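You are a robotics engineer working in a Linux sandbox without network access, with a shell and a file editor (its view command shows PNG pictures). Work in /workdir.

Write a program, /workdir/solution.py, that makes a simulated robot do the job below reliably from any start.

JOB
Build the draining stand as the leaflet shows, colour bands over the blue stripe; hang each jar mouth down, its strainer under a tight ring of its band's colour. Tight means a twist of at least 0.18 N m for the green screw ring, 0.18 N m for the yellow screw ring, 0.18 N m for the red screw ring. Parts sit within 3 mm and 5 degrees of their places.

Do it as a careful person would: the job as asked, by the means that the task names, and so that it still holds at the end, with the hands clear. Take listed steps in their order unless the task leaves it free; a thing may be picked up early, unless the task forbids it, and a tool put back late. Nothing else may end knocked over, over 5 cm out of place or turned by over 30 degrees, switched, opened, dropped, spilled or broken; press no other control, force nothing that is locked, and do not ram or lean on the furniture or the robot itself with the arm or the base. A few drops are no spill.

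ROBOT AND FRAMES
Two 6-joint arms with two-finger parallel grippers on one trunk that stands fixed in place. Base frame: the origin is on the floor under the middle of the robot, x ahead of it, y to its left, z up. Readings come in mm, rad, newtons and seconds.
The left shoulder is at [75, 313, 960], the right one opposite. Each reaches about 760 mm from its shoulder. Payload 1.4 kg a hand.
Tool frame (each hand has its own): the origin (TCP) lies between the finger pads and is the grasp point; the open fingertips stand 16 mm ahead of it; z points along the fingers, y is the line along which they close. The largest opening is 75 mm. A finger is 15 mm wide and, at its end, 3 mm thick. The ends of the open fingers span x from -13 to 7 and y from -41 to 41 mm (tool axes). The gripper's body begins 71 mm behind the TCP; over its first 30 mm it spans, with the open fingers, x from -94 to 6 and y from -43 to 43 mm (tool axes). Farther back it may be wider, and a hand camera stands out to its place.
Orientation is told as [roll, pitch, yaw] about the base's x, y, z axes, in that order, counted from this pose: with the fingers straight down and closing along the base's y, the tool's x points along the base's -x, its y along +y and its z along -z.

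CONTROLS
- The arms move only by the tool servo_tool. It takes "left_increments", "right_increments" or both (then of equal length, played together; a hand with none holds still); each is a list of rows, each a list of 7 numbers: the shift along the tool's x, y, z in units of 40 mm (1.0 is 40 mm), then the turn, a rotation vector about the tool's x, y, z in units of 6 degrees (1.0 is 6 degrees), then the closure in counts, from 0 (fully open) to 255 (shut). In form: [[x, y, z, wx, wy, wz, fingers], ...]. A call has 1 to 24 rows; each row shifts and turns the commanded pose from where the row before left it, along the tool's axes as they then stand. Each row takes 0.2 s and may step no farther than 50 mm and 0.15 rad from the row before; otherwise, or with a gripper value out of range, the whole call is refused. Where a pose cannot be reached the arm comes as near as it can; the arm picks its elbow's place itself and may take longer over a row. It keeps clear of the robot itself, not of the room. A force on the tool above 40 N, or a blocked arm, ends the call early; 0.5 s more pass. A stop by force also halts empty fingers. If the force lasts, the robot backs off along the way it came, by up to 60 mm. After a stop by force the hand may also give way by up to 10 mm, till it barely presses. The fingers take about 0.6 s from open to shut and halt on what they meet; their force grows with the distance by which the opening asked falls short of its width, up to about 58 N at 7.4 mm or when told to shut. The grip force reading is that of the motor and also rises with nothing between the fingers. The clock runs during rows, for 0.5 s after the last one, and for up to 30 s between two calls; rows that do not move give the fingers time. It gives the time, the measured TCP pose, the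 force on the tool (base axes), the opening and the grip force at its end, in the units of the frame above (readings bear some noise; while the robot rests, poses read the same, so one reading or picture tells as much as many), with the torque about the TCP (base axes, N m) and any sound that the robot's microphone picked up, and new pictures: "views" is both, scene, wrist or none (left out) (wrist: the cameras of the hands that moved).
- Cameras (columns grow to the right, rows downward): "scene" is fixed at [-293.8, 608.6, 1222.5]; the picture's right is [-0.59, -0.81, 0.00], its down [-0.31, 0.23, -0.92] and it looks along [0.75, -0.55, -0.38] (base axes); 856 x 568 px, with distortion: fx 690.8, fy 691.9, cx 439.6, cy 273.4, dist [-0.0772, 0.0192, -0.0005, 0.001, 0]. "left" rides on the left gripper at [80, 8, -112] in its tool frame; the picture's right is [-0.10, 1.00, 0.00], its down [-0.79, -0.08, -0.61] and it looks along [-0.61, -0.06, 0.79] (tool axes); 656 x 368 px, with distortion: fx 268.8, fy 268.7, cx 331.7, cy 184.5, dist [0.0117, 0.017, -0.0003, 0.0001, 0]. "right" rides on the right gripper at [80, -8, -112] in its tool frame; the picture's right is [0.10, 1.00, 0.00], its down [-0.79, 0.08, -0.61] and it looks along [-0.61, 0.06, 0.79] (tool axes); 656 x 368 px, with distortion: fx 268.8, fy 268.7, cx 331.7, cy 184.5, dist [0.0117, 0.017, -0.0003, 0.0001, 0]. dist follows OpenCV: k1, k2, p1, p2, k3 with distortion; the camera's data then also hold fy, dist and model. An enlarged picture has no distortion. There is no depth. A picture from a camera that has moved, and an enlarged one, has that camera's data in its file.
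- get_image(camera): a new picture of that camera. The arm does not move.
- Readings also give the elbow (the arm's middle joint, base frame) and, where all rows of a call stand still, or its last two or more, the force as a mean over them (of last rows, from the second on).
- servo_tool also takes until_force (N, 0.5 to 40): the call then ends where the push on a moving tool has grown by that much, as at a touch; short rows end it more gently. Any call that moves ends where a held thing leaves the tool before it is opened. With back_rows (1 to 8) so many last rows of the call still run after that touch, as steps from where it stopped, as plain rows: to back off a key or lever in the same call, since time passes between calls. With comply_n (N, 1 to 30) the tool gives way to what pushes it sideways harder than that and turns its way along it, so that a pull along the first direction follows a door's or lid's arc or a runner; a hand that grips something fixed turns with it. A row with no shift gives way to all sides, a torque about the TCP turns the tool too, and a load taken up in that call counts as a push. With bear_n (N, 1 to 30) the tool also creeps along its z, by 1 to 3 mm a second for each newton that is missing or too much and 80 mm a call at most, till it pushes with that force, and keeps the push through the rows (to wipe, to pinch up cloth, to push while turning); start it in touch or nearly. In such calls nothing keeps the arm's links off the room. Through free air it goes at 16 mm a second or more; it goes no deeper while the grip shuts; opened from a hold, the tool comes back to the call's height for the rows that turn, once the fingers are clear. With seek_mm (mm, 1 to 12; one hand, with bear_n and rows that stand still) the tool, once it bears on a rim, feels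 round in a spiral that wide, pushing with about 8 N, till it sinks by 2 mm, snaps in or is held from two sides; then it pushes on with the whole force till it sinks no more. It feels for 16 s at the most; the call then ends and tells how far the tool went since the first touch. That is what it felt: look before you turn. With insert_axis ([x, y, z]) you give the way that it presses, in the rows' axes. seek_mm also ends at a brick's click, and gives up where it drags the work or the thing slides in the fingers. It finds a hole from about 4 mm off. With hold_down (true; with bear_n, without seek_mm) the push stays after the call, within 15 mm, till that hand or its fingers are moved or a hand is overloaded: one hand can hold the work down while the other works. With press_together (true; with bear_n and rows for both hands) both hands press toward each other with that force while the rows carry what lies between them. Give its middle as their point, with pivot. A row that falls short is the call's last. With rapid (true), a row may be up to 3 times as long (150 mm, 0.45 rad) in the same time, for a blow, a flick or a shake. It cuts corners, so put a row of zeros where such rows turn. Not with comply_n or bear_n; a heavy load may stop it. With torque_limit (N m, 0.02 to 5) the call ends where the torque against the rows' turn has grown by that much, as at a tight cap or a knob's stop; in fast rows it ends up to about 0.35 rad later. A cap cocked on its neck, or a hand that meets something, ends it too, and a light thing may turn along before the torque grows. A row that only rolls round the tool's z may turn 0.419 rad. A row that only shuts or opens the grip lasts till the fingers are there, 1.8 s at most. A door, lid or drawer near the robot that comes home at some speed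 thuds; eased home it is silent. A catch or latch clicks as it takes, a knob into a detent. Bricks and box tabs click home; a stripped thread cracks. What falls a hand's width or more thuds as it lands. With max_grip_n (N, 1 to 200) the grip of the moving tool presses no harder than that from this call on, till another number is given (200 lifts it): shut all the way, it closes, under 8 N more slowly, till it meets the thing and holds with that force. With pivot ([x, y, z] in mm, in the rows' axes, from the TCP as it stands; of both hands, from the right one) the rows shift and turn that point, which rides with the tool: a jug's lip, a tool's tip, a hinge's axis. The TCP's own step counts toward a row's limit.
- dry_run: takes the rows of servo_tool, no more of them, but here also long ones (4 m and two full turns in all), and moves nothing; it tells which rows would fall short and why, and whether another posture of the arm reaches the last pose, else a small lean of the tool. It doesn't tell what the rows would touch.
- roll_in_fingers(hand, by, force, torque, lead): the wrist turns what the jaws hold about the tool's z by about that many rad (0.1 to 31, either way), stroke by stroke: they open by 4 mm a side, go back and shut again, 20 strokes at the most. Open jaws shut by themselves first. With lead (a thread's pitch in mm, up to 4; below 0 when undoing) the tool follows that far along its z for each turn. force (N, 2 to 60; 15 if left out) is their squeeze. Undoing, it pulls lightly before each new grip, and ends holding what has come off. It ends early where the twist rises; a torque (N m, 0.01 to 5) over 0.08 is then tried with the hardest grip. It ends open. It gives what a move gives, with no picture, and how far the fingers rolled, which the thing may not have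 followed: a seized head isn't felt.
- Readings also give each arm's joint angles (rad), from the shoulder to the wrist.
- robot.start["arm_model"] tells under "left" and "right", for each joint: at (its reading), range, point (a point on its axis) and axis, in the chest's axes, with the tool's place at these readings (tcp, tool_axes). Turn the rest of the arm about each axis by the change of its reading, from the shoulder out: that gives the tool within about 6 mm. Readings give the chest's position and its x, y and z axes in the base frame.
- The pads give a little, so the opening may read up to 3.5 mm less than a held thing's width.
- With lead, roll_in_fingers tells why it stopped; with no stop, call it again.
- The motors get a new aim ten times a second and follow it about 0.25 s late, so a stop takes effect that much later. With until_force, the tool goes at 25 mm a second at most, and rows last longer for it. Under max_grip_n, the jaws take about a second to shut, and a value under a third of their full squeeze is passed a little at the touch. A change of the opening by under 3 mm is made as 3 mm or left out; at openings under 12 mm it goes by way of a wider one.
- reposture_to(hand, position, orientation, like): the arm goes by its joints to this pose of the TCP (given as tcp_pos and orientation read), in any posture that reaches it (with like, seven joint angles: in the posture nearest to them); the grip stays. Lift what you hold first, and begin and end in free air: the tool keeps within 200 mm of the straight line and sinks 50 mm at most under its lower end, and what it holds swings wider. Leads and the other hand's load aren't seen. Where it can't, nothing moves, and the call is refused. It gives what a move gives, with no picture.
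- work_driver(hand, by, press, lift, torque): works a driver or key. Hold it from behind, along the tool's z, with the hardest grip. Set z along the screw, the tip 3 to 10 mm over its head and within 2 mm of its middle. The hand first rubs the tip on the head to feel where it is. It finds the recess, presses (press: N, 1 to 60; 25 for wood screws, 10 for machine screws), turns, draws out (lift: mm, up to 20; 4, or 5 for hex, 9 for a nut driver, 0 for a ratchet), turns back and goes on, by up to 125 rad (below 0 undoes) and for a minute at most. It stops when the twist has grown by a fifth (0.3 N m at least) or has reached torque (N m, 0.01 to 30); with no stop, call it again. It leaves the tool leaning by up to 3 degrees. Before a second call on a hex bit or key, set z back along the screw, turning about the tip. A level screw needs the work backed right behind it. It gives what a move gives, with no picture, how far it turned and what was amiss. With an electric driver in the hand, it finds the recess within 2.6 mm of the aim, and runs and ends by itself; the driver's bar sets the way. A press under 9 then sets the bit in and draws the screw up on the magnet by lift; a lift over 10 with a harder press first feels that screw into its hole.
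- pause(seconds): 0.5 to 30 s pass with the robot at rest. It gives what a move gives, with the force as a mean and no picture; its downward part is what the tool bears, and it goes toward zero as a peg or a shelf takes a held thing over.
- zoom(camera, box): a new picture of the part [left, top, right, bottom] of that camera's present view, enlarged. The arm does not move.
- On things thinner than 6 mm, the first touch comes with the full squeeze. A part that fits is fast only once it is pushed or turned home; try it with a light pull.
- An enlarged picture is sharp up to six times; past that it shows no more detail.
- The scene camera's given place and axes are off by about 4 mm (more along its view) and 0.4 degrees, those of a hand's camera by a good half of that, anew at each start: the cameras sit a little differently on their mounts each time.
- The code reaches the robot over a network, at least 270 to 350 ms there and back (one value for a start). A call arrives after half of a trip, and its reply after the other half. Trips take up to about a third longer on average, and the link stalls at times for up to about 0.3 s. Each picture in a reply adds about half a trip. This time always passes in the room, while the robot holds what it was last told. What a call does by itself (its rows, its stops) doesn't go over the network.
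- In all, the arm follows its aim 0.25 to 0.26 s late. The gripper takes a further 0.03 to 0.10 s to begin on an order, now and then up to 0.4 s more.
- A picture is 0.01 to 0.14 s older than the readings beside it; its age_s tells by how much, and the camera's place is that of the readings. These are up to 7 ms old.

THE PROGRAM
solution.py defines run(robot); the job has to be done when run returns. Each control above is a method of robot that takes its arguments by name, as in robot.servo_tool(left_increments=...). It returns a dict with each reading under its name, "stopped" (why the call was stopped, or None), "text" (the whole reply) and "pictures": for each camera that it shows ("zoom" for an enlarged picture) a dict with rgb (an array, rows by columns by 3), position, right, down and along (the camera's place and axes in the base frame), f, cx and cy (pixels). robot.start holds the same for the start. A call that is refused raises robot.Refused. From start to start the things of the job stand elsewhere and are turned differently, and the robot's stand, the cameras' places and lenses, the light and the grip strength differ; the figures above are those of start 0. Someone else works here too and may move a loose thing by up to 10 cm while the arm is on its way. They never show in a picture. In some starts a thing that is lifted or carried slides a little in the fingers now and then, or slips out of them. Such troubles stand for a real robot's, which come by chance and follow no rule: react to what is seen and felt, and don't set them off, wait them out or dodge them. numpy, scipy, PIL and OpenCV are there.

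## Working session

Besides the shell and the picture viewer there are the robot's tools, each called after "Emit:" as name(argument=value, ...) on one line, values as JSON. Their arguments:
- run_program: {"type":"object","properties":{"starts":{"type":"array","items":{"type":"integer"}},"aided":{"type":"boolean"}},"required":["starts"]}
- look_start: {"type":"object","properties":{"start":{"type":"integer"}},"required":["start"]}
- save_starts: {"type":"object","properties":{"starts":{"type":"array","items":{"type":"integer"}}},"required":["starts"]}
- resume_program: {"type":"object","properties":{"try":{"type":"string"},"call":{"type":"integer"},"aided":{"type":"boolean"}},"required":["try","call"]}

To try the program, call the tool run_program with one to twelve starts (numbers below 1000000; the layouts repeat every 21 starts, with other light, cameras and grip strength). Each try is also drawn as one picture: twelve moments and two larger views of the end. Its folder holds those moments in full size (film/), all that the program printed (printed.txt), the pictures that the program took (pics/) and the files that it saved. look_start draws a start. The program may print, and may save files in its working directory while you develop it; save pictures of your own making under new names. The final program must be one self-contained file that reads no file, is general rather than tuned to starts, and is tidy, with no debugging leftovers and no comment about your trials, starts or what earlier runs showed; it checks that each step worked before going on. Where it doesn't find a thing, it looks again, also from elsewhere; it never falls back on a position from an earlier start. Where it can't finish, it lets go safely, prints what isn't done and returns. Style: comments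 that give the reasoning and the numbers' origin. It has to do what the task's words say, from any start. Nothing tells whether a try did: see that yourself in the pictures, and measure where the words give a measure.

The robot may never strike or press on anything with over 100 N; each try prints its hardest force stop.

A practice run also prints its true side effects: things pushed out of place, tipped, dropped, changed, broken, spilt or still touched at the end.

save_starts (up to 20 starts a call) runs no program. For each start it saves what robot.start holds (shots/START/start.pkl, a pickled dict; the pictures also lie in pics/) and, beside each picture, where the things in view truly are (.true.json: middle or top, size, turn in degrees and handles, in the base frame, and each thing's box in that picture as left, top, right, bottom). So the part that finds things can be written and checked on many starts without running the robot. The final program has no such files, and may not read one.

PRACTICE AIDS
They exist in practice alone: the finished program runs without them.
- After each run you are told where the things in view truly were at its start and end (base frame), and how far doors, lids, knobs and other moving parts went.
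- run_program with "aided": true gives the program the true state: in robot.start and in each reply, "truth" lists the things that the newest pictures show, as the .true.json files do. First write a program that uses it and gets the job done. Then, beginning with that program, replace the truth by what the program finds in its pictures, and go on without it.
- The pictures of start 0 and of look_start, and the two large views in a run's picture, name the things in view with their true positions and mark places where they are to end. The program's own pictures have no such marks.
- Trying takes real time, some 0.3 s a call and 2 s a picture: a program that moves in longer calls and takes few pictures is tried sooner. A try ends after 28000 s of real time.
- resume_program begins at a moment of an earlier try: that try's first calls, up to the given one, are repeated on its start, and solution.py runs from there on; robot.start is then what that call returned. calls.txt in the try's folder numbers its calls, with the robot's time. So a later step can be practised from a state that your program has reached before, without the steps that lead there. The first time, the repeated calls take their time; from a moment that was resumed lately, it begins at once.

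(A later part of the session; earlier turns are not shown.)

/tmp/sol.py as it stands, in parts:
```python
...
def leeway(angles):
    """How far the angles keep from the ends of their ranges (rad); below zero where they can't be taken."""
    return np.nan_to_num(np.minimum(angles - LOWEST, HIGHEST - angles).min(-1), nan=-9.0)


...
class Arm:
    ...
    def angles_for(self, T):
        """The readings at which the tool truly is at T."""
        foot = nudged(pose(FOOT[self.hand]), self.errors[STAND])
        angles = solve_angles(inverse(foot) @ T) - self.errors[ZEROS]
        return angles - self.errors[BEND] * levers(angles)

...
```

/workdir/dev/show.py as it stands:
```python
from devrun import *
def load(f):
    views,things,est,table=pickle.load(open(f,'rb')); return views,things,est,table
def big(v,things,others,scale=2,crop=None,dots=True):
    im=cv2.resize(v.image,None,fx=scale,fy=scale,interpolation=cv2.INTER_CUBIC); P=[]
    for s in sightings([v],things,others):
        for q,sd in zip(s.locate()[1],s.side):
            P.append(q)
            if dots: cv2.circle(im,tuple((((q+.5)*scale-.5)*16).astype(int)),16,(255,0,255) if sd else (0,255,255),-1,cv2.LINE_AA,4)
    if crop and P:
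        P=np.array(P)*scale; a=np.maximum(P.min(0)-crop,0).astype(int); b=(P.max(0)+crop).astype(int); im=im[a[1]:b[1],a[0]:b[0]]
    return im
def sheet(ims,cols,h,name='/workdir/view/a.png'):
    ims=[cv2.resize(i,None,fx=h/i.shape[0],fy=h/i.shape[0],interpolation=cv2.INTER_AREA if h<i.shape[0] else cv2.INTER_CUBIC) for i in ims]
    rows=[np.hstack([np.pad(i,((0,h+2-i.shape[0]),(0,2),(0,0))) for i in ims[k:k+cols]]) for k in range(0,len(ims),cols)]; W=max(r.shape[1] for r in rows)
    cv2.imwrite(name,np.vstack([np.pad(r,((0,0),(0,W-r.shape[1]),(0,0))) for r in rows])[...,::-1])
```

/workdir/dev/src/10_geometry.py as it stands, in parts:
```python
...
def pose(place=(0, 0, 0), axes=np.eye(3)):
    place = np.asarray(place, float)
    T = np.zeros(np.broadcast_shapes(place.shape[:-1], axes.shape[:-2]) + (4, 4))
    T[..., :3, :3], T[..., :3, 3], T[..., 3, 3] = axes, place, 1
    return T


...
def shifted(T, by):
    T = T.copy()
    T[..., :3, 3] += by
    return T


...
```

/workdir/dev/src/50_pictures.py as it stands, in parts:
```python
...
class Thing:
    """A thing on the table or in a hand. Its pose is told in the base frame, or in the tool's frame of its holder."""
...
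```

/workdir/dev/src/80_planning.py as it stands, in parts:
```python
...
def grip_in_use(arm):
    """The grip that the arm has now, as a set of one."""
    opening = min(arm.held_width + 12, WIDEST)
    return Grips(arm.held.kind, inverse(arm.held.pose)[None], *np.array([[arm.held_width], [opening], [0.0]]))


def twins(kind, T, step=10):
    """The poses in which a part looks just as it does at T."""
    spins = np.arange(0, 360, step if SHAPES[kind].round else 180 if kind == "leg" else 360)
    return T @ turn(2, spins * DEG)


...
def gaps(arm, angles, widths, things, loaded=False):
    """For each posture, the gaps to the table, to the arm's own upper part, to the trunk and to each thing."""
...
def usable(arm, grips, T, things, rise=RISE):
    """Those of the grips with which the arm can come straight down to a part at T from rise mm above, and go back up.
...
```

```bash
cd /workdir/dev/src; sed -n '1,/^def vantage/p' 80_planning.py
```

```text
# ----------------------------------------------------------------------------------------------------------------
# Planning: ways to hold a part, postures that reach it and paths that keep clear of everything.
# ----------------------------------------------------------------------------------------------------------------

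TRUNK, UNKNOWN = Thing("trunk", np.eye(4)), Thing("unknown", pose(TABLE * UP))
RISE = 65.0  # the hand comes down from this high, which brings the finger tips over a standing jar
FAR = 45.0  # gaps wider than this aren't worked out
ROOM = 28.0  # kept on the way: the arm cuts corners by up to 15 mm and hangs up to 10 mm low
BRINK = 60.0  # nothing is put down or worked on nearer than this to the table's edge
GUARD = 20.0  # the robot holds an arm back that comes this near to an arm
PARKED = {"left": np.array([55, -25, 125, 65, 0, 0]) * DEG, "right": np.array([-55, -25, 125, 65, 0, 0]) * DEG}


class Grips:
    """Ways to hold a part: the tool's pose in the part's frame, the width between the pads, the opening on the way
    in, and a cost for those that hold it less well or are awkward."""

    def __init__(self, kind, poses, widths, openings, costs):
        self.kind, self.poses, self.widths, self.openings, self.costs = kind, poses, widths, openings, costs

    def __getitem__(self, which):
        return Grips(self.kind, self.poses[which], self.widths[which], self.openings[which], self.costs[which])

    def __len__(self):
        return len(self.costs)

    def cost(self):
        return self.costs.min(initial=np.inf)

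    def best(self):
        return self[self.costs.argmin()]


def pinches(kind, *places):
    """Each place is (point, the axis along which the fingers close, width, how far toward the tips the point lies,
    the fingers' room a side on the way in, cost). The hand may come from any side about the closing axis."""
    rows = []
    for point, axis, width, depth, room, cost in places:
        for flip, tilt in itertools.product((0,) if SHAPES[kind].round else (0, np.pi), np.arange(0, 360, 6) * DEG):
            closing = turn(2, flip + np.pi / 2 * (axis == 0))
            # The narrow end of a finger is centred on x = 2.
            T = pose(point, DOWN) @ closing @ turn(1, tilt) @ pose((-2, 0, -depth))
            rows.append((T, width, min(width + 2 * room, WIDEST), cost))
    grips = Grips(kind, *map(np.array, zip(*rows)))
    centres, radii = hand_balls(grips.poses, grips.openings)
    return grips[(SHAPES[kind].distance(centres) - radii).min(-1) > 2.5]


BODY_PINCHES = [((0, 0, z), 1, 2 * JAR_RADIUS, 2, 9.5, 0) for z in (15, -8, -30)]
GRIPS = {
    "leg": pinches("leg", ((0, 0, 16), 0, 10, 4, 10, 0), ((0, 0, -22), 0, 10, 6, 10, 0.3),
                   ((0, 0, 12), 1, 50, 13.5, 8, 0.8), ((0, 0, 12), 1, 50, 15.5, 8, 1.2)),
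    # The bar is too wide for the hand, so it is taken by a web between two holes, or by the rail beside one.
    "bar": pinches("bar", *[((x, 0, 0), 0, 27, depth, 13, cost) for x in (-37, 37) for depth, cost in ((9, 0), (15, 1))],
                   *[((0, y, 0), 1, 13.5, depth, 13, cost) for y in (-30.5, 30.5) for depth, cost in ((9, 0.3), (15, 1))]),
    "ring": pinches("ring", ((0, 0, 0), 1, 46, 12, 8, 0), ((0, 0, 2), 1, 46, 12, 8, 0.2)),
    # Only the very tips hold a strainer's flange, so that they stay above the jar's rim until the plug is in.
    "strainer": pinches("strainer", ((0, 0, 5.5), 1, 38, 13, 8, 0), ((0, 0, -2), 1, 32, 12, 9, 1)),
    "jar": pinches("jar", *BODY_PINCHES, ((0, 0, 44), 1, 2 * NECK_RADIUS, 10, 8, 0.4)),
    "capped jar": pinches("capped jar", *BODY_PINCHES, ((0, 0, RING_HOME), 1, 46, 12, 8, 0.3)),
}


def grip_in_use(arm):
    """The grip that the arm has now, as a set of one."""
    opening = min(arm.held_width + 12, WIDEST)
    return Grips(arm.held.kind, inverse(arm.held.pose)[None], *np.array([[arm.held_width], [opening], [0.0]]))


def twins(kind, T, step=10):
    """The poses in which a part looks just as it does at T."""
    spins = np.arange(0, 360, step if SHAPES[kind].round else 180 if kind == "leg" else 360)
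    return T @ turn(2, spins * DEG)


def ball_gaps(a, b):
    """The least gap between two sets of balls."""
    (centres_a, radii_a), (centres_b, radii_b) = a, b
    squares = ((centres_a ** 2).sum(-1)[..., :, None] + (centres_b ** 2).sum(-1)[..., None, :]
               - 2 * centres_a @ np.swapaxes(centres_b, -1, -2))
    return (np.sqrt(np.abs(squares)) - radii_a[:, None] - radii_b).min((-1, -2))


def gaps(arm, angles, widths, things, loaded=False):
    """For each posture, the gaps to the table, to the arm's own upper part, to the trunk and to each thing."""
    centres, radii = arm.balls(angles, widths, loaded)
    upper, hand = len(LINK_BALLS[0]), sum(map(len, LINK_BALLS))
    radii = radii + 3 * (radii > 12)  # the bulky parts are known less well than the fingers
    found = [(centres[..., 2] - radii).min(-1) - TABLE,
             ball_gaps((centres[:, :upper], radii[:upper]), (centres[:, hand::3], radii[hand::3])) - GUARD - arm.shyness]
    centres, radii = centres[:, upper - 1:], np.broadcast_to(radii[upper - 1:], centres[:, upper - 1:, 0].shape)
    for thing in [TRUNK] + [thing for thing in things if thing.holder is not arm]:
        points, bulk = local(thing.place(), centres), radii + arm.shyness * (thing is TRUNK)
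        corners = thing.shape.corners
        near = np.maximum(points - corners.max(0), corners.min(0) - points).max(-1) < bulk + FAR
        gap = np.full(near.shape, FAR)
        gap[near] = thing.shape.distance(points[near]) - bulk[near]
        found.append(gap.min(-1))
    return np.minimum(np.stack(found, -1), FAR)


def usable(arm, grips, T, things, rise=RISE):
    """Those of the grips with which the arm can come straight down to a part at T from rise mm above, and go back up.
    Each is turned to its handiest twin, and what is awkward about it is added to its cost."""
    spins, things = twins(grips.kind, np.eye(4)), things + [Thing(grips.kind, T)]
    tools = T @ spins[:, None] @ grips.poses
    at = np.nonzero(tools[..., 2, 2] < 0.35)
    centres, radii = hand_balls(tools[at], grips.openings[at[1]])
    keep = ((centres[..., 2] - radii).min(-1) > TABLE) & (leeway(arm.angles_for(tools[at])) > 0)
    at = at[0][keep], at[1][keep]
    cost = 0.4 * (1 + tools[at][:, 2, 2])
    for height in (0, rise, rise / 2, rise / 5):
        angles = arm.angles_for(shifted(tools[at], height * UP))
        room = leeway(angles)
        gap = np.vstack([gaps(arm, np.nan_to_num(angles[i:i + 200]), grips.openings[at[1][i:i + 200]], things)
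                         for i in range(0, max(len(angles), 1), 200)])
        cost += 0.3 * ramp(room, 15 * DEG, 0) + 0.5 * np.exp(-np.maximum(gap, 0) / 4).sum(-1)
        keep = (room > 0) & (gap.min(-1) > (8 if height == rise else 0.8))
        at, cost = (at[0][keep], at[1][keep]), cost[keep]
    costs = np.full(tools.shape[:2], np.inf)
    costs[at] = cost
    poses, costs = spins[costs.argmin(0)] @ grips.poses, grips.costs + costs.min(0)
    return Grips(grips.kind, poses, grips.widths, grips.openings, costs)[np.isfinite(costs)]


def free_spots(table, things, taker, giver, radius):
    """Places on the table or a board where one arm can put a part of this radius down for the other, best first. At
    340 mm from its foot an arm stands upright over a part with the most room in all its joints. Well inside the
    table's edge, a part that tips over or slips out stays on the table."""
    spots = np.c_[tuple(grid(np.arange(200, 620, 15), np.arange(-600, 601, 15), (0,)))]
    spots[:, 2] = ground(things, spots)
    inside = -table.distance(spots)
    room = inside - BRINK
    for thing in [TRUNK] + things:
        if thing.holder is None:
            corners = carry(thing.pose, thing.shape.corners)
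            away = Convex([(x, y, z) for x, y, _ in corners for z in (-1e4, 1e4)]).distance(spots)
            # The hand's bulk begins 45 mm up, so low things may be nearer than tall ones, or the dish that gets tall.
            low = corners[:, 2].max() < TABLE + 45 and thing.kind != "dish"
            if thing.kind == "board":
                room = np.minimum(room, np.abs(away) - min(radius, 50) - 5)
            else:
                room = np.minimum(room, away + 55 * low - 65 - 0.7 * radius)
    out = {arm: norm((spots - FOOT[arm.hand])[:, :2]) for arm in (taker, giver)}
    worth = (np.minimum(room, 35) / 60 + np.minimum(inside, 160) / 120 - np.abs(out[taker] - 340) / 120
             - np.maximum(out[giver] - 400, 0) / 150)
    worth[room < 0] = -np.inf
    found = []
    while np.isfinite(worth.max()) and len(found) < 8:
        found.append(spots[worth.argmax()])
        worth[norm(spots - found[-1]) < 50] = -np.inf
    return found


def plan_handover(giver, taker, grips, things, random, roll=0.0):
    """The giver's posture and the taker's grip for passing a part on in the air, or None. The taker comes in along
    its fingers; the giver can still roll by so much, and leaves along its own."""
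    part = giver.held
    spins = twins(part.kind, np.eye(4), 15)
    which = np.tile(np.arange(len(grips)), len(spins))
    poses = (spins[:, None] @ grips.poses).reshape(-1, 4, 4)
    rolls = turn(2, np.linspace(0, roll, 1 + int(roll / 0.7)))
    centres, radii = hand_balls(inverse(part.pose) @ rolls, grip_in_use(giver).openings[0])
    givers_hand = centres.reshape(-1, 3), np.tile(radii, len(rolls))
    room = np.full(len(poses), FAR)
    for back, i in itertools.product((0, 15, 40), range(0, len(poses), 50)):
        some = slice(i, i + 50)
        centres, radii = hand_balls(poses[some] @ pose(-back * UP), grips.openings[which[some]])
        room[some] = np.minimum(room[some], ball_gaps((centres, radii), givers_hand))
        room[some][(part.shape.distance(centres) - radii).min(-1) < 2] = 0
    free = np.flatnonzero(room > 5)
    if not len(free):
        return None
    tools = pose(random.uniform((280, -130, 900), (520, 130, 1100), (12000, 3)), Rotation.random(12000, random).as_matrix())
    moves = np.vstack([rolls, pose(-RISE * UP) @ rolls[[0, -1]]])
    ease = leeway(giver.angles_for(tools[:, None] @ moves)).min(-1)
    pick, grip = random.choice(np.flatnonzero(ease > 0), 20000), random.choice(free, 20000)
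    takes = tools[pick] @ part.pose @ poses[grip]
    ease = np.min([ease[pick]] + [leeway(taker.angles_for(takes @ T)) for T in (np.eye(4), pose(-RISE * UP))], 0)
    cost = (grips.costs[which[grip]] + 2 * ramp(ease, 20 * DEG, 0) + 2 * ramp(room[grip], 40, 0)
            + (tools[pick, 2, 3] - TABLE) / 500 + 0.5 * ramp(tools[pick, 0, 3], 400, 280))  # low, and well over the table
    for i in np.argsort(np.where(ease > 0, cost, np.inf))[:min(200, (ease > 0).sum())]:
        gives = giver.angles_for(tools[pick[i]] @ moves)
        comes = taker.angles_for(takes[i] @ np.array([np.eye(4), pose(-RISE * UP)]))
        if min(gaps(giver, gives, WIDEST, things, True).min(), gaps(taker, comes, WIDEST, [t for t in things if t is not part]).min()) > ROOM:
            centres, radii = taker.balls(comes[0], WIDEST)
            if ball_gaps(giver.balls(gives, WIDEST), (centres[radii > 30], radii[radii > 30])).min() > 40:
                chosen = grips[which[grip[i]]]
                chosen.poses = poses[grip[i]]
                return gives[0], chosen
    return None


def path_length(angles):
    """How far the hand travels over each step; a turn counts as the way of a point 300 mm from it."""
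    tools = links(angles)[3]
    steps = difference(tools[:-1], tools[1:])
    return np.maximum(norm(steps[:, :3]), 300 * norm(steps[:, 3:]))


def plan_path(arm, goal, things, other, random):
    """Corners of a path in joint space from the arm's posture to the goal; None if there is none. Of all the straight
    pieces between some handy postures, only those on the shortest way so far are checked."""
    others_balls = other.balls(other.angles, other.width)

    def slack(angles):
        apart = ball_gaps(arm.balls(angles, arm.width, True), others_balls) - GUARD - arm.shyness
        return np.minimum(gaps(arm, angles, arm.width, things, True).min(-1), apart)

    ends = np.array([arm.angles, goal])
    end_slack, end_tools = slack(ends), links(ends)[3]

    def clear(angles):
        away = norm(links(angles)[3][:, None, :3, 3] - end_tools[:, :3, 3])
        return slack(angles) > np.minimum(ROOM, (end_slack - 2 + 0.25 * away).min(-1))

    lifted = [solve_angles(shifted(end_tools, height * UP)) for height in (40, 90)]
    leaning = [ends + np.array([0, -2, 1, 0, 0, 0]) * k * DEG for k in (4, 9, 16)]
    mixed = ends[0] + random.uniform(-0.2, 1.2, (60, 6)) * (goal - ends[0]) + random.normal(0, 0.25, (60, 6))
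    nodes = np.vstack([*lifted, *leaning, mixed - np.array([0, 0.3, 0, 0, 0, 0]), PARKED[arm.hand]])
    nodes = nodes[leeway(nodes) > 0]
    nodes = np.vstack([ends, nodes[clear(nodes)]])
    lengths = norm((nodes[:, None] - nodes) * [3, 3, 2.5, 1.5, 1.2, 0.8]) + 0.15
    checked = set()
    while len(checked) < 400:
        before = dijkstra(lengths, indices=1, return_predecessors=True)[1]
        if before[0] < 0:
            break
        way = [0]
        while way[-1] != 1:
            way.append(before[way[-1]])
        for a, b in zip(way, way[1:]):
            if (a, b) not in checked:
                checked.add((a, b))
                if not clear(np.linspace(nodes[a], nodes[b], 3 + int(lengths[a, b] * 12))).all():
                    lengths[a, b] = lengths[b, a] = np.inf
                    break
        else:
            return nodes[way]
    return None


def vantage(arm, marks, things, busy, random, distances, across):
```

```bash
cd /workdir/runs; sed -n 1,200p 028_start42/say.txt | grep -v -E 'measure| off ' | cut -c1-200
```

```text
[20 55s] stock [('dish', 'whi', [545, 87, 735]), ('bar', 'woo', [519, 487, 765]), ('ring', 'gre', [346, 223, 743]), ('ring', 'yel', [415, 381, 753]), ('ring', 'red', [505, 378, 753]), ('leg', 'woo', [
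[20 55s] >> look_closer 
[20 55s] >> views_of   
[26 95s] seek jar 0.48 [429.  69. 786.] [(0.52, array([429.,  67., 786.]))]
[26 95s] >> views_of   
[32 115s] seek jar 0.41 [651. -48. 762.] [(0.45, array([652., -55., 759.]))]
[32 115s] >> clear_site
[32 115s] saved 0032_clear_site
[32 115s] >> pick left jar jar
[32 115s] pick left jar 38.0 3.330636662237916 54.110768509387725
[39 135s] recognise jar [652. -55. 759.] merit 0.52 [-2.8  7.2  3.5 -0.9 -1.   0.1]
[56 158s] recognise jar held merit 0.70 [-0.8 -0.  -2.3  0.1 -5.4  0. ]
[56 158s] >> put jar 
[56 158s] ways inf inf
[56 158s] >> hand_over left jar
[56 158s] handover [-31.84  26.07 110.93  -8.12  21.75 -74.63] 0.38950121571159235 [ 0.    0.67 -0.74] [-0.   -2.82 -7.85]
[63 180s] recognise jar held merit 0.49 [ 2.2  1.3  6.4  0.1 14.1  0.1]
[78 200s] >> withdraw left
[88 227s] recognise jar held merit 0.76 [-1.2 -0.1  2.9  0.1  2.9 -0.1]
[102 244s] short -0.2945340328759585
[108 250s] recognise jar [380. -60. 786.] merit 0.69 [-1.8 -1.1  0.1  0.  -0.   0.1]
[110 252s] placed [ 2.2  1.1  0.   0.   0.  -0.1]
[110 252s] >> put leg 
[110 252s] >> pick left leg leg
[110 252s] pick left leg 10 0.3433771106022777 23.9989858860793
[116 270s] recognise leg [603. 314. 785.] merit 1.02 [-0.4 -0.9 -0.  -0.  -0.  -0.3]
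[130 288s] recognise leg held merit 1.00 [-0.7 -0.3 -1.4  0.2 -1.9  0.3]
[137 301s] recognise leg held merit 0.94 [-0.1 -0.1  1.1 -0.   1.5 -0.1]
[137 301s] recognise dish [545.  87. 735.] merit 0.99 [-0.3 -1.  -0.1 -0.   0.  -0.1]
[156 322s] short 0.09495545153390594
[163 328s] recognise leg [545. 210. 780.] merit 0.86 [ 0.6  1.  -0.5 -0.   0.   0.1]
[166 330s] placed [-0.2 -0.3  1.2 -0.  -0.1 -0.3]
[166 330s] >> put leg 
[166 330s] ways inf 3.087335522168418
[166 330s] >> pick left leg leg
[166 330s] pick left leg 10 1.3232080566224012 54.005734484301634
[172 345s] recognise leg [605. 374. 785.] merit 0.80 [-1.3  0.7 -0.  -0.  -0.  -0.4]
[186 363s] recognise leg held merit 1.03 [-0.4 -0.5  0.8  0.7 -0.5 -0. ]
[186 363s] >> put leg 
[190 372s] recognise leg held merit 1.03 [-0.3 -0.4  0.8  0.5 -0.3 -0.3]
[203 388s] short 1.631642618392334
[209 394s] recognise leg [ 485. -180.  786.] merit 0.97 [ 1.1 -1.1  0.4  0.  -0.   0.2]
[211 396s] placed [-1.2  1.1 -0.   0.  -0.  -0.4]
[211 396s] >> pick right leg leg
[211 396s] pick right leg 10 0.6755487731393318 23.999913782836657
[217 412s] recognise leg [ 486. -181.  786.] merit 0.91 [ 1.3  0.3  0.   0.  -0.   0.2]
[231 430s] recognise leg held merit 0.97 [-0.9  1.3 -0.2 -0.  -1.  -0.1]
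[231 430s] ways inf 2.6166035749366645
[231 430s] >> put leg 
[234 437s] recognise leg held merit 1.01 [ 0.2  0.3 -0.4 -0.7 -0.1 -0.8]
[250 455s] short 1.0613864162501159
[256 462s] recognise leg [ 455. -450.  776.] merit 0.85 [-1.3 -2.5  0.1 -0.  -0.   0. ]
[258 464s] placed [ 1.7  2.7 -0.   0.   0.  -0.2]
[258 464s] >> pick right leg leg
[258 464s] pick right leg 10 0.675358490986855 23.999957527482067
[262 468s] recognise leg [ 453. -453.  776.] merit 0.92 [ 1.   0.8  0.6 -0.  -0.  -1.2]
[282 493s] recognise leg held merit 0.97 [-0.6  1.2 -0.8 -0.4 -1.3 -0.7]
[282 493s] ways inf 2.662399239388328
[282 493s] >> put leg 
[285 498s] recognise leg held merit 1.03 [-0.2  0.2  0.5 -0.2  0.2 -0.2]
[305 522s] short 0.8782945920868315
[311 528s] recognise leg [ 455. -450.  776.] merit 0.89 [-0.5 -1.8  0.  -0.  -0.   0.5]
[313 530s] placed [ 0.7  2.  -0.   0.   0.   0.1]
[313 530s] >> pick right leg leg
[313 530s] pick right leg 10 0.6753717782608066 23.999473434119622
[317 534s] recognise leg [ 454. -452.  776.] merit 0.79 [ 0.  -0.5 -0.   0.  -0.   0.3]
[329 550s] recognise leg held merit 0.97 [-1.1  0.6 -1.3 -0.3 -1.6 -0.2]
[329 550s] XX put Mishap('there is no way to take the leg to its place')
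[329 550s] >> recover there is no way to take the leg to its place
[332 554s] >> put leg 
[332 554s] ways inf 2.5880619265673337
[332 554s] >> put leg 
[335 558s] recognise leg held merit 1.00 [-0.5  0.2  1.  -0.2  0.3 -0. ]
[353 580s] short 1.5902179847054185
[359 586s] recognise leg [ 455. -450.  776.] merit 0.90 [ 0.7 -0.5 -0.1 -0.   0.   0.7]
[361 588s] placed [-1.   0.1 -0.   0.   0.  -0.3]
[361 588s] >> pick right leg leg
[361 588s] pick right leg 10 0.6740707120462313 23.999605498727256
[365 592s] recognise leg [ 456. -450.  776.] merit 0.86 [ 0.4 -1.2  0.  -0.  -0.  -0.3]
[379 610s] recognise leg held merit 1.01 [-0.5  0.3 -0.9 -0.9 -1.3 -0.5]
[379 610s] ways inf 2.6298599972179493
[379 610s] >> put leg 
[382 614s] recognise leg held merit 1.04 [-0.1  0.   0.2 -0.   0.  -0.1]
[399 634s] short 1.035762750615504
[405 641s] recognise leg [ 455. -450.  776.] merit 0.93 [ 0.2 -1.1 -0.  -0.  -0.  -0.1]
[407 643s] placed [-0.2  1.2 -0.   0.   0.   0.9]
[407 643s] >> pick right leg leg
[407 643s] pick right leg 10 0.6741287753327527 23.99990989847208
[411 647s] recognise leg [ 455. -451.  776.] merit 0.92 [ 0.  -0.6  0.   0.   0.  -0.1]
[427 667s] recognise leg held merit 0.97 [-0.8  0.7 -1.  -0.3 -1.3 -0.2]
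[427 667s] ways inf 2.5846934116979767
[427 667s] >> put leg 
[430 671s] recognise leg held merit 1.01 [-0.3  0.1  0.6 -0.2  0.1 -0. ]
[445 689s] short 1.1219684066561513
[451 696s] recognise leg [ 455. -450.  776.] merit 0.96 [ 0.2 -1.6  0.1 -0.  -0.  -0.8]
[453 698s] placed [-0.   1.6 -0.   0.   0.   1. ]
[453 698s] >> pick right leg leg
[453 698s] pick right leg 10 0.6741467449307792 23.999791640388555
[457 702s] recognise leg [ 455. -452.  776.] merit 0.84 [ 0.2 -0.7  0.  -0.  -0.   0.1]
[468 716s] recognise leg held merit 1.01 [-0.4  0.4 -1.3 -0.8 -1.7 -0.8]
[468 716s] XX put Mishap('there is no way to take the leg to its place')
[468 716s] >> recover there is no way to take the leg to its place
[471 720s] >> put leg 
[471 720s] ways inf 2.611281974392821
[471 720s] >> put leg 
[474 724s] recognise leg held merit 1.03 [ 0.1  0.2 -0.1 -0.1 -0.1 -0.2]
[489 742s] short 1.0640211355712381
[495 749s] recognise leg [ 455. -450.  776.] merit 0.94 [ 2.1 -1.7 -0.1 -0.  -0.  -0.7]
[497 751s] placed [-1.4  2.4 -0.  -0.   0.   0.8]
[497 751s] >> pick right leg leg
[497 751s] pick right leg 10 0.6706764922033415 24.00046738949075
[501 755s] recognise leg [ 456. -452.  776.] merit 0.89 [ 0.2  0.5 -0.  -0.   0.   0.4]
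[517 775s] recognise leg held merit 1.03 [-1.8  0.   0.3 -0.6 -1.1 -0.3]
[517 775s] ways inf 2.6020451045720545
[517 775s] >> put leg 
[520 779s] recognise leg held merit 1.04 [-0.1  0.   0.3 -0.   0.  -0.1]
[537 800s] short 0.4627360761071486
[543 806s] recognise leg [ 455. -450.  776.] merit 0.94 [-0.4 -0.4  0.  -0.   0.   0.6]
[545 808s] placed [-0.5 -0.2 -0.   0.   0.   0.4]
[545 808s] >> pick right leg leg
[545 808s] pick right leg 10 0.6706445153524534 23.9996059731476
[549 812s] recognise leg [ 456. -450.  776.] merit 0.89 [ 0.3  0.1  0.  -0.  -0.  -0.2]
[569 837s] recognise leg held merit 1.03 [-0.8 -0.   0.4 -0.7 -1.  -0.5]
[575 851s] recognise leg held merit 0.84 [ 1.  -0.2 -2.4 -0.8 -0.2 -0.5]
[575 851s] recognise dish [545.  87. 735.] merit 0.87 [-0.9 -0.   0.4 -0.   0.1 -0.1]
[599 878s] short 0.22528235654340278
[606 885s] recognise leg [544. -37. 780.] merit 0.76 [-0.4 -0.5  0.1 -0.   0.  -0.2]
[609 888s] placed [ 0.3 -0.2 -0.4 -0.  -0.   0.7]
[609 888s] >> put bar 
[609 888s] >> pick left bar bar
[609 888s] pick left bar 27.0 0.2959058361356647 23.991395546594894
[615 903s] recognise bar [519. 487. 765.] merit 1.01 [-0.2 -0.4 -0.1 -0.   0.   0.1]
```

```bash
cd /workdir/runs; sed -n 192,285p 028_start44/say.txt | grep -v -E ' off ' | cut -c1-220
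```

```text
[665 1092s] recognise jar [ 365. -135.  796.] merit 0.64 [-0.1 -0.7 -0.  -0.  -0.   0.1]
[667 1094s] measure r:jar 284 52% (0.1 0.8 c7)  wob [ 0.   0.   0.2  0.2  0.  -0. ]
[667 1094s] placed [ 0.2  0.1  0.   0.   0.  -0. ]
[667 1094s] >> put strainer 
[667 1094s] >> pick right strainer strainer
[667 1094s] pick right strainer 38 0.6485959924022894 29.999790787469934
[671 1104s] recognise strainer [ 613. -337.  741.] merit 0.98 [-0.9 -0.9  0.   0.  -0.  -0. ]
[673 1105s] measure r:stra 90 88% (0.0 -1.5 c0)  wob [ 0.  -0.  -0.1 -0.   0.   0. ]
[679 1114s] XX pick Lost("the strainer isn't where it was")
[679 1114s] >> recover the strainer isn't where it was
[684 1122s] >> views_of  
[691 1135s] recognise strainer [ 612. -338.  742.] merit 0.20 [ 0.4  0.8 -0.  -0.   0.   0.1]
[691 1135s] >> find_again strainer
[691 1135s] >> hunt strainer steel  
[691 1135s] >> views_of  
[697 1148s] >> views_of   
[703 1160s] seek strainer 0.74 [ 688. -339.  742.] [(0.85, array([ 686., -339.,  744.]))]
[703 1160s] >> hang_jar green
[703 1160s] saved 0703_hang_jar
[703 1160s] >> cap_jar green
[703 1160s] >> put strainer 
[703 1160s] >> pick right strainer strainer
[703 1160s] pick right strainer 38 0.9393397367498832 46.59135762456611
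[711 1178s] recognise strainer [ 686. -339.  744.] merit 0.66 [-0.7 -1.5 -0.4  0.1 -1.6 -0.1]
[714 1180s] measure r:stra 94 9% (0.0 0.6 c0) l:stra 99 4% (0.1 -0.5 c0)  wob [-0.2  0.3 -0.4  0.   0.   0. ] [ 0.2 -0.3  0.6 -0.1 -0.1  0. ]
[725 1196s] recognise strainer held merit 0.94 [-0.1  0.1 -0.7 -0.4 -0.7 -1.1]
[734 1223s] recognise strainer held merit 0.81 [-0.  -0.1 -0.5  0.  -0.3 -0.5]
[734 1223s] recognise jar [ 365. -135.  796.] merit 0.67 [-0.3  0.9 -0.   0.   0.  -0. ]
[737 1226s] measure r:stra 14 86% (0.1 1.5 c0) r:jar 138 18% (0.2 -0.3 c5) l:stra 69 26% (0.0 -0.3 c0) l:jar 284 28% (0.0 1.0 c1)  wob [ 0.3 -0.4 -0.4  0.1 -0.  -0. ] [-0.2  0.2 -0.1  0.1 -0.  -0. ]
[741 1230s] measure r:stra 90 81% (0.0 -1.1 c1) r:jar 147 16% (0.3 1.0 c1) l:stra 69 32% (0.0 -1.4 c0) l:jar 251 48% (0.0 1.5 c3)  wob [ 0.3 -0.4 -0.4 -0.   0.  -0. ] [-0.3  0.4 -0.1 -0.  -0.1 -0. ]
[754 1253s] short 5.108851924120586
[761 1260s] recognise strainer [ 364. -134.  843.] merit 0.91 [ 0.8  1.7  0.7  0.2 -0.3  0.3]
[764 1262s] measure r:stra 81 27% (0.0 -0.3 c0) r:jar 48 48% (0.7 -0.3 c4) l:stra 83 40% (0.0 -1.6 c0) l:jar 181 19% (0.0 2.4 c2)  wob [ 0.2 -0.4 -0.3  0.   0.  -0. ] [-0.2  0.1  0.2  0.   0.1 -0. ]
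[764 1262s] placed [-0.3 -0.2 -0.4 -0.2 -0.  -0.6]
[764 1262s] >> put ring 
[764 1262s] >> pick left ring ring
[764 1262s] pick left ring 46 0.8173928615528957 29.999565157840244
[770 1278s] recognise ring [260. 273. 743.] merit 0.89 [-0.1  1.3  0.2 -0.  -0.   0.4]
[772 1280s] measure l:ring 64 98% (0.1 -0.1 c0)  wob [ 0.  0. -0.  0. -0. -0.]
[784 1297s] recognise ring held merit 0.95 [ 1.6 -0.7 -1.8 -0.   0.1  0. ]
[787 1305s] recognise ring held merit 0.81 [ 0.7  0.   0.2 -0.3  5.3 -0.9]
[787 1305s] recognise jar [ 365. -133.  796.] merit 0.31 [ 0.6  1.4 -0.   0.   0.  -0. ]
[787 1305s] XX put Lost("the jar isn't where it was")
[787 1305s] >> recover the jar isn't where it was
[790 1310s] >> views_of  
[797 1324s] recognise jar [ 365. -133.  796.] merit 0.51 [ 0.   1.   0.1  0.   0.  -0.1]
[797 1324s] >> hang_jar green
[797 1324s] saved 0797_hang_jar
[797 1324s] >> cap_jar green
[797 1324s] >> put jar 
[797 1324s] >> stow left
[797 1324s] >> hand_over left ring
[797 1324s] handover [-35.52  24.82 105.03 -49.98  44.4  -41.72] 0.0 [ 0.74 -0.    0.67] [-7.58  0.   -9.52]
[805 1347s] recognise ring held merit 0.83 [-0.5 -0.   0.3 -0.1 -3.3 -0.1]
[808 1349s] measure l:ring 58 90% (0.1 0.5 c0) r:ring 81 21% (0.1 -2.9 c2)  wob [-0.2 -0.5 -0.5 -0.  -0.  -0. ] [0.2 0.5 0.5 0.1 0.  0. ]
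[813 1354s] measure l:ring 58 93% (0.1 0.1 c0) r:ring 83 18% (0.1 -3.5 c3)  wob [-0.1 -0.8 -0.5 -0.  -0.  -0. ] [ 0.1  0.8  0.5  0.  -0.   0. ]
[820 1365s] >> withdraw left
[824 1371s] XX stow Mishap("the ring can't be put down from that grip")
[824 1371s] >> recover the ring can't be put down from that grip
[827 1374s] >> hang_jar green
[827 1374s] saved 0827_hang_jar
[827 1374s] >> cap_jar green
[827 1374s] >> put ring 
[827 1374s] ways inf inf
[827 1374s] >> hand_over right ring
[827 1374s] handover [ 26.42  47.48  59.85  33.49 -52.04  99.1 ] 0.29362940978496777 [-0.   -0.41 -0.91] [ 0.    3.05 11.78]
[835 1394s] recognise ring held merit 0.87 [-0.6  0.1 -0.7 -0.1  0.5  0.1]
[838 1396s] measure r:ring 72 79% (0.2 -4.7 c6) l:ring 83 33% (0.0 -0.0 c0)  wob [ 0.1  0.1 -0.1  0.   0.  -0. ] [-0.1 -0.1  0.1 -0.  -0.   0. ]
[842 1400s] measure r:ring 71 90% (0.1 -4.5 c5) l:ring 83 18% (0.0 0.0 c0)  wob [ 0.2  0.2 -0.2  0.   0.  -0. ] [-0.2 -0.2  0.2 -0.  -0.  -0. ]
[849 1411s] >> withdraw right
[861 1438s] recognise ring held merit 0.91 [-0.4  0.  -0.3 -0.  -0.1 -0.1]
[861 1438s] recognise jar [ 365. -133.  796.] merit 0.62 [-0.4  1.4  0.  -0.  -0.  -0. ]
[861 1438s] recognise strainer [ 364. -131.  842.] merit 0.85 [-0.3 -0.   0.7  0.  -0.   0.4]
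[864 1440s] measure l:ring 13 100% (0.1 0.3 c0) l:jar 106 46% (0.1 1.3 c9) l:stra 83 77% (0.0 -0.9 c0) r:ring 23 13% (0.1 -2.4 c1) r:jar 173 32% (0.1 0.3 c1) r:stra 82 24% (0.0 -0.5 c0)  wob [ 0.1  0.2 -0.1 -0.1 -0.  -0.
[869 1446s] measure l:ring 71 93% (0.0 -1.1 c1) l:jar 78 40% (1.0 0.5 c4) l:stra 48 35% (0.1 -0.9 c0) r:ring 68 74% (0.1 -0.1 c0) r:jar 161 55% (0.0 2.4 c3) r:stra 54 63% (0.1 -1.8 c0)  wob [ 0.   0.3 -0.2  0.  -0.  -0. 
[873 1451s] short 0.34288215487333673
[880 1458s] recognise ring [ 364. -132.  849.] merit 0.95 [ 0.5  2.5 -0.2 -0.2  0.1  0. ]
[883 1460s] measure l:ring 92 14% (0.0 -0.7 c0) l:jar 88 10% (0.2 1.7 c8) r:ring 93 35% (0.0 1.1 c0) r:jar 143 37% (0.1 1.2 c9) r:stra 21 43% (0.2 -0.5 c0)  wob [-0.6 -0.6  0.4 -0.1 -0.1 -0. ] [ 0.3  0.  -0.  -0.1  0.1 -
[883 1460s] placed [-0.1 -0.5  0.3  0.1 -0.2  0.1]
[883 1460s] >> start_thread jar ring
[889 1480s] recognise ring [ 365. -131.  849.] merit 0.99 [-1.1 -0.6 -1.3  0.3  0.3  0.3]
[891 1482s] measure r:ring 91 98% (0.0 -0.7 c0)  wob [-0.  0. -0.  0.  0. -0.]
[900 1500s] recognise ring [ 361. -134.  847.] merit 0.99 [-0.1 -0.4 -0.1  0.2 -0.1 -0.2]
[902 1502s] measure r:ring 86 81% (0.0 -0.3 c0)  wob [ 0.1  0.1 -0.   0.   0.  -0. ]
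[909 1516s] recognise capped jar held merit 0.71 [ 2.   0.3 -1.1 -0.   1.   0.4]
[909 1516s] >> hand_over right capped jar 
[909 1516s] handover [ 33.87  19.75 121.62 -52.18 -22.32 -89.4 ] 0.34214315078672164 [-0.24  0.88  0.41] [  0.26  -0.98 -32.64]
[916 1535s] recognise capped jar held merit 0.61 [-0.3  0.1 -0.8 -0.2 -0.4  0.1]
[919 1538s] measure r:capp 211 57% (0.1 -0.7 c3) l:capp 175 38% (0.1 -0.0 c5)  wob [-0.   0.1  0.   0.  -0.  -0.1] [ 0.  -0.1 -0.  -0.   0.   0.1]
[923 1542s] measure r:capp 211 68% (0.1 -0.5 c3) l:capp 198 23% (0.1 0.4 c4)  wob [ 0.1  0.  -0.2  0.1 -0.  -0.1] [-0.1 -0.   0.2 -0.1  0.   0.1]
```

```bash
cd /workdir/dev; cp -r src src_bak5; cat src/20_kinematics.py src/85_motion.py; cat ed.py
```

```text
# ----------------------------------------------------------------------------------------------------------------
# The arm in closed form. The lengths and ranges are those of robot.start["arm_model"]; the six angles are counted
# so that both arms share one formula (all zero: upper arm, forearm and tool point straight up).
# ----------------------------------------------------------------------------------------------------------------

HANDS = ("left", "right")
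FOOT = {"left": np.array([60.0, 300.0, 960.0]), "right": np.array([60.0, -300.0, 960.0])}
SHOULDER, UPPER_ARM, FOREARM, WRIST, TOOL = (20, 0, 0), 264.0, (-60, 0, 245), 74.0, (44, 0, 166.3)
# The ranges, less a margin. The elbow stays 20 degrees short of stretched, where it would lose its hold on the reach.
LOWEST = np.array([-120, -85, 34, -85, -82, -115]) * DEG
HIGHEST = np.array([120, 115, 170, 85, 82, 115]) * DEG


def links(angles):
    """The frames of upper arm, forearm, wrist and tool, from the arm's foot."""
    a = np.moveaxis(angles, -1, 0)
    upper = turn(2, a[0]) @ pose(SHOULDER) @ turn(1, a[1])
    fore = upper @ pose(UPPER_ARM * UP) @ turn(1, a[2])
    wrist = fore @ pose(FOREARM) @ turn(1, a[3])
    return upper, fore, wrist, wrist @ pose(WRIST * UP) @ turn(0, a[4]) @ turn(2, a[5]) @ pose(TOOL)


def solve_angles(T):
    """The elbow-up angles that put the tool at T (from the foot); not-a-number where it is out of reach."""
    centre = T[..., :3, 3] - T[..., :3, :3] @ np.array(TOOL)
    heading = np.arctan2(centre[..., 1], centre[..., 0])
    M = turn(2, -heading) @ T
    pitch = np.arctan2(M[..., 0, 2], M[..., 2, 2]) % (2 * np.pi)
    out = norm(centre[..., :2]) - SHOULDER[0] - WRIST * np.sin(pitch)
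    up = centre[..., 2] - WRIST * np.cos(pitch)
    fore = norm(FOREARM)
    cosine = (out ** 2 + up ** 2 - UPPER_ARM ** 2 - fore ** 2) / (2 * UPPER_ARM * fore)
    bend = np.arccos(np.where(np.abs(cosine) < 1, cosine, np.nan))
    lift = np.arctan2(out, up) - np.arctan2(fore * np.sin(bend), UPPER_ARM + fore * cosine)
    elbow = bend + np.arctan2(-FOREARM[0], FOREARM[2])
    return np.stack([heading, lift, elbow, pitch - lift - elbow, -np.arcsin(np.clip(M[..., 1, 2], -1, 1)),
                     np.arctan2(M[..., 1, 0], M[..., 1, 1])], -1)


def leeway(angles):
    """How far the angles keep from the ends of their ranges (rad); below zero where they can't be taken."""
    return np.nan_to_num(np.minimum(angles - LOWEST, HIGHEST - angles).min(-1), nan=-9.0)


def levers(angles):
    """The lever (m) that the hand's weight has about each joint."""
    upper, fore, wrist, tool = links(angles)
    hand = carry(tool, np.array([[-40.0, 0, -120]]))[..., 0, :]
    joints = [(upper, 1), (fore, 1), (wrist, 1), (wrist @ pose(WRIST * UP), 0)]
    arms = [cross(F[..., :3, k], hand - F[..., :3, 3])[..., 2] / -1000 for F, k in joints]
    return np.stack([0 * arms[0], *arms, 0 * arms[0]], -1)


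def read_pose(reply, hand):
    return pose(reply[hand + "_tcp_pos"], Rotation.from_euler("xyz", reply[hand + "_orientation"]).as_matrix() @ DOWN)


def read_angles(reply, hand):
    return solve_angles(shifted(read_pose(reply, hand), -FOOT[hand]))



# ----------------------------------------------------------------------------------------------------------------
# Moving. The joints are soft, about 0.4 N for each mm that the aim leads the tool, and they stick. So the aim is
# kept track of, each move is corrected by the readings, and a push is simply an aim that lies beyond the touch.
# ----------------------------------------------------------------------------------------------------------------

TRAILING = 22.0  # mm; in free air a hand comes to rest within 15 mm of its aim, even with a load


class Mishap(Exception):
    """Something didn't go as planned; the step is begun again from what can then be seen."""


class Body:
    """Both arms with their cameras."""

    def __init__(self, robot):
        self.robot, self.reply = robot, robot.start
        self.arms = {hand: Arm(hand, robot.start) for hand in HANDS}

    def other(self, arm):
        return self.arms[HANDS[1 - HANDS.index(arm.hand)]]

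    def note(self, reply):
        self.reply = reply
        for hand, arm in self.arms.items():
            arm.angles, arm.width = read_angles(reply, hand), reply[hand + "_grip_width"]
            arm.force = np.array(reply.get(hand + "_mean force", reply[hand + "_ft_force"]))
            arm.torque = np.array(reply[hand + "_torque"])

    def play(self, aims, **options):
        """Leads each arm through its list of aims, a row for each. Returns why it was stopped, if it was."""
        rows = {}
        for arm, path in aims.items():
            tools = links(np.vstack([arm.aim, path]))[3]
            if np.isnan(tools).any():
                raise Mishap("the way leads out of the arm's reach")
            steps = inverse(tools[:-1]) @ tools[1:]
            rows[arm] = np.c_[steps[:, :3, 3] / 40, rotation_vector(steps[:, :3, :3]) / (6 * DEG),
                              np.full(len(steps), arm.closure)]
        for part in np.array_split(np.arange(len(path)), -(-len(path) // 24)):
            self.note(self.robot.servo_tool(**{arm.hand + "_increments": rows[arm][part].tolist() for arm in rows}, **options))
            stopped = self.reply["stopped"]
            # After a stop, and after a row that has fallen short, the robot takes the pose it has reached for its aim.
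            short = [arm for arm in aims if any(key.startswith(arm.hand + " hand out of reach") for key in self.reply)]
            for arm in aims:
                arm.aim = arm.angles.copy() if stopped or arm in short else np.array(aims[arm][part[-1]])
            for arm in short:
                if path_length(np.array([arm.angles, aims[arm][-1]]))[0] > TRAILING:
                    arm.shyness = min(arm.shyness + 10, 30)
                    stopped = stopped or f"the robot has held its {arm.hand} arm back"
            if stopped or short:
                return stopped
        return None

    def move(self, aims):
        """Plays rows that nothing should stop."""
        stopped = self.play(aims)
        if stopped:
            raise Mishap(stopped)

    def follow(self, ways):
        """Takes each arm along the corners of its way, gently at both ends. An empty hand goes at up to 200 mm a second,
        and a full one at 120, so that what slips out of it isn't thrown."""
        dense, lengths = {}, {}
        for arm, corners in ways.items():
            corners = np.vstack([arm.aim, corners])
            dense[arm] = np.vstack([corners[:1]] + [np.linspace(a, b, 25)[1:] for a, b in zip(corners, corners[1:])])
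            lengths[arm] = np.r_[0, np.cumsum(path_length(dense[arm]) + 1e-6)]
            arm.wobble = np.zeros(6)
        longest = max(length[-1] for length in lengths.values())
        marks, stride = [0.0], 24 if any(arm.held for arm in ways) else 40
        while marks[-1] < longest:
            marks.append(marks[-1] + min(stride, 10 + 0.7 * marks[-1], 4 + 0.45 * (longest - marks[-1])))
        shares = np.minimum(np.array(marks[1:]) / longest, 1)
        self.move({arm: np.c_[tuple(np.interp(shares * lengths[arm][-1], lengths[arm], a) for a in dense[arm].T)]
                   for arm in ways})
        for arm in ways:
            self.check_free(arm)

    def check_free(self, arm):
        """The arms are too soft to be stopped by force in time. A hand that trails its aim by far has met something."""
        if path_length(np.array([arm.aim, arm.angles]))[0] > TRAILING:
            raise Mishap(f"the {arm.hand} hand has met something")

    def line_to(self, arm, change, step):
        """Aims that shift the tool along a straight line, and turn it if the change has six numbers."""
        change = np.r_[change, np.zeros(6 - len(change))]
        count = int(max(norm(change[:3]), 150 * norm(change[3:])) / step) + 1
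        angles = arm.angles_for(nudged(arm.tool(), np.linspace(0, 1, count + 1)[:, None] * change))
        return arm.aim + angles[1:] - angles[0]

    def nudge(self, arm, change, step=12.0):
        """Goes along a straight line, as far as the arm's reach allows."""
        aims = self.line_to(arm, change, step)
        aims = aims[np.minimum.accumulate(leeway(aims)) > min(leeway(arm.aim), 0) - 3 * DEG]
        if not len(aims):
            raise Mishap("the way leads out of the arm's reach")
        self.move({arm: aims})

    def glide(self, arm, T, within=1.0, point=(0, 0, 0), height=0.6):
        """Goes straight to a pose through free air, and corrects till this point of the tool reads within so many mm
        of its place; an error in height counts by the given share."""
        for attempt in range(6):
            now = arm.tool()
            change = difference(now, T)
            miss = (T - now)[:3] @ np.r_[point, 1]
            if max(norm(miss * [1, 1, height]), 80 * norm(change[3:])) < within:
                break
            aims = self.line_to(arm, change * (np.array([1, 1, height, 0.5, 0.5, 0.5]) if attempt else 1), 12)
            # A joint only moves once its aim leads by its sticking. Making up half of that keeps it from hunting.
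            way = np.tanh((aims[-1] - arm.aim) / (0.08 * DEG))
            aims += 0.5 * np.abs(way) * (STICKING * way - (arm.aim - arm.angles))
            self.move({arm: np.vstack([aims, aims[-1]])})
            self.check_free(arm)

    def relax(self, arm):
        """Takes the aim back to where the tool is, so that it no longer pushes."""
        lead = path_length(np.array([arm.aim, arm.angles]))[0]
        self.move({arm: np.linspace(arm.aim, arm.angles, 2 + int(lead / 10))[1:]})

    def fingers(self, arm, width):
        """Opens to a width, or shuts with all the force at 0."""
        closure = float(np.clip(round(255 * (1 - width / WIDEST)), 0, 255))
        if closure != arm.closure:
            arm.closure = closure
            self.move({arm: [arm.aim]})

    def stances(self):
        return {hand: Stance(arm) for hand, arm in self.arms.items()}

    def look(self, arms, around=None):
        """New views from the arms' cameras, enlarged round the given points if there are any."""
        self.note(self.robot.pause(seconds=0.5))  # an arm creeps on for a moment after a move
        stances, views = self.stances(), []
        for arm in arms:
            if around is None:
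                picture = self.robot.get_image(camera=arm.hand)["pictures"][arm.hand]
            else:
                whole = View(arm.first_picture, arm.hand, stances)
                pixels = np.clip(whole.project(around), 0, whole.size)
                half = np.minimum(np.maximum(np.ptp(pixels, axis=0) / 2 + 10, whole.size / 12), whole.size / 2)
                middle = np.clip((pixels.min(0) + pixels.max(0)) / 2, half, whole.size - half)
                box = np.r_[middle - half, middle + half].round().astype(int).tolist()
                picture = self.robot.zoom(camera=arm.hand, box=box)["pictures"]["zoom"]
            views.append(View(picture, arm.hand, stances))
        return views
def sub(f,a,b,c=1):
    s=open('/workdir/dev/src/'+f).read(); assert a in s,(f,a); open('/workdir/dev/src/'+f,'w').write(s.replace(a,b,c))
def between(f,a,b,new):
    s=open('/workdir/dev/src/'+f).read(); i=s.index(a); j=s.index(b,i) if b else len(s); open('/workdir/dev/src/'+f,'w').write(s[:i]+new+s[j:])
```

```bash
cd /workdir/dev; cat > t_u.py <<'E'
from t_j import *
for f in ('r0231leg','r0282leg','r0329leg','r0569leg'):
    views,things,est,table=load('/workdir/runs/028_start42/%s.pkl'%f)
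    leg=things[0]; arm=leg.holder; dish=est.all('dish')[0]
    others=[t for t in est.things if t is not leg]
    T=dish.pose@pose((124,0,SOCKET_FLOOR+LEG_HALF))
    g=grip_in_use(arm)
    for S in twins('leg',T):
        tool=S@g.poses[0]
        for h in (0,13,32,65):
            a=arm.angles_for(shifted(tool,h*UP)[None])
            gp=gaps(arm,np.nan_to_num(a),g.openings,others+[Thing('leg',T)])[0]
            names=['table','self','trunk']+[t.kind+str(t.pose[:2,3].round()) for t in others]+['own']
            print(f,h,'leeway %.1f'%(leeway(a)[0]/DEG),(a[0]/DEG).round(),[(n,round(x,1)) for n,x in zip(names,gp) if x<15])
    w=usable(arm,GRIPS['leg'],T,others); print(np.sort(w.costs).round(2))
E
python t_u.py
```

```text
r0231leg 0 leeway 14.8 [30. 63. 49. 49. 10. 28.] [('own', np.float64(4.9))]
r0231leg 13 leeway 13.1 [30. 63. 47. 51. 10. 28.] [('own', np.float64(4.9))]
r0231leg 32 leeway 10.0 [30. 62. 44. 55. 10. 28.] [('own', np.float64(4.9))]
r0231leg 65 leeway 1.7 [30. 63. 36. 63. 10. 28.] []
r0231leg 0 leeway -515.7 [nan nan nan nan nan nan] []
r0231leg 13 leeway -515.7 [nan nan nan nan nan nan] []
r0231leg 32 leeway -515.7 [nan nan nan nan nan nan] []
r0231leg 65 leeway -515.7 [nan nan nan nan nan nan] []
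[0.51 0.51 0.53 0.53 1.1  1.1  1.12 1.12 1.14 1.14 1.18 1.18 1.43 1.43 1.5  1.5  1.51 1.51 1.53 1.53 1.57 1.57 1.62 1.62 1.64 1.64 1.65 1.65 1.66 1.66 1.71 1.71 1.74 1.74 1.78 1.78 1.82 1.82 1.94
 1.94 2.02 2.02 2.03 2.03 2.04 2.04 2.09 2.09 2.1  2.1  2.17 2.17 2.6  2.6 ]
r0282leg 0 leeway -515.7 [nan nan nan nan nan nan] []
r0282leg 13 leeway -515.7 [nan nan nan nan nan nan] []
r0282leg 32 leeway -515.7 [nan nan nan nan nan nan] []
r0282leg 65 leeway -515.7 [nan nan nan nan nan nan] []
r0282leg 0 leeway 16.5 [30. 63. 51. 47. 10. 28.] [('own', np.float64(5.3))]
r0282leg 13 leeway 14.9 [30. 62. 49. 50. 10. 28.] [('own', np.float64(5.3))]
r0282leg 32 leeway 12.0 [30. 61. 46. 53. 10. 28.] [('own', np.float64(5.3))]
r0282leg 65 leeway 4.4 [30. 61. 38. 61. 10. 28.] []
[0.51 0.51 0.53 0.53 1.1  1.1  1.12 1.12 1.14 1.14 1.18 1.18 1.43 1.43 1.5  1.5  1.51 1.51 1.53 1.53 1.57 1.57 1.62 1.62 1.64 1.64 1.65 1.65 1.66 1.66 1.7  1.7  1.74 1.74 1.77 1.77 1.82 1.82 1.94
 1.94 2.02 2.02 2.03 2.03 2.04 2.04 2.09 2.09 2.1  2.1  2.17 2.17 2.59 2.59]
r0329leg 0 leeway -515.7 [nan nan nan nan nan nan] []
r0329leg 13 leeway -515.7 [nan nan nan nan nan nan] []
r0329leg 32 leeway -515.7 [nan nan nan nan nan nan] []
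r0329leg 65 leeway -515.7 [nan nan nan nan nan nan] []
r0329leg 0 leeway 15.5 [29. 63. 50. 48. 10. 28.] [('own', np.float64(5.4))]
r0329leg 13 leeway 13.9 [29. 62. 48. 50. 10. 28.] [('own', np.float64(5.4))]
r0329leg 32 leeway 10.8 [29. 62. 45. 54. 10. 28.] [('own', np.float64(5.4))]
r0329leg 65 leeway 2.8 [29. 62. 37. 62. 10. 28.] []
[0.51 0.51 0.53 0.53 1.1  1.1  1.12 1.12 1.14 1.14 1.18 1.18 1.43 1.43 1.5  1.5  1.51 1.51 1.53 1.53 1.57 1.57 1.62 1.62 1.64 1.64 1.65 1.65 1.66 1.66 1.7  1.7  1.73 1.73 1.77 1.77 1.82 1.82 1.94
 1.94 2.02 2.02 2.03 2.03 2.04 2.04 2.09 2.09 2.1  2.1  2.17 2.17 2.59 2.59]
r0569leg 0 leeway -515.7 [nan nan nan nan nan nan] []
r0569leg 13 leeway -515.7 [nan nan nan nan nan nan] []
r0569leg 32 leeway -515.7 [nan nan nan nan nan nan] []
r0569leg 65 leeway -515.7 [nan nan nan nan nan nan] []
r0569leg 0 leeway 16.8 [30. 63. 51. 47. 10. 28.] [('own', np.float64(5.2))]
r0569leg 13 leeway 15.2 [30. 62. 49. 49. 10. 28.] [('own', np.float64(5.1))]
r0569leg 32 leeway 12.2 [30. 61. 46. 53. 10. 28.] [('own', np.float64(5.1))]
r0569leg 65 leeway 4.7 [30. 61. 39. 61. 10. 28.] []
[0.5  0.5  0.53 0.53 1.1  1.1  1.12 1.12 1.14 1.14 1.18 1.18 1.42 1.42 1.5  1.5  1.51 1.51 1.53 1.53 1.57 1.57 1.62 1.62 1.63 1.63 1.64 1.64 1.65 1.65 1.7  1.7  1.73 1.73 1.77 1.77 1.81 1.81 1.94
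 1.94 2.01 2.01 2.02 2.02 2.04 2.04 2.09 2.09 2.09 2.09 2.16 2.16 2.59 2.59]
```

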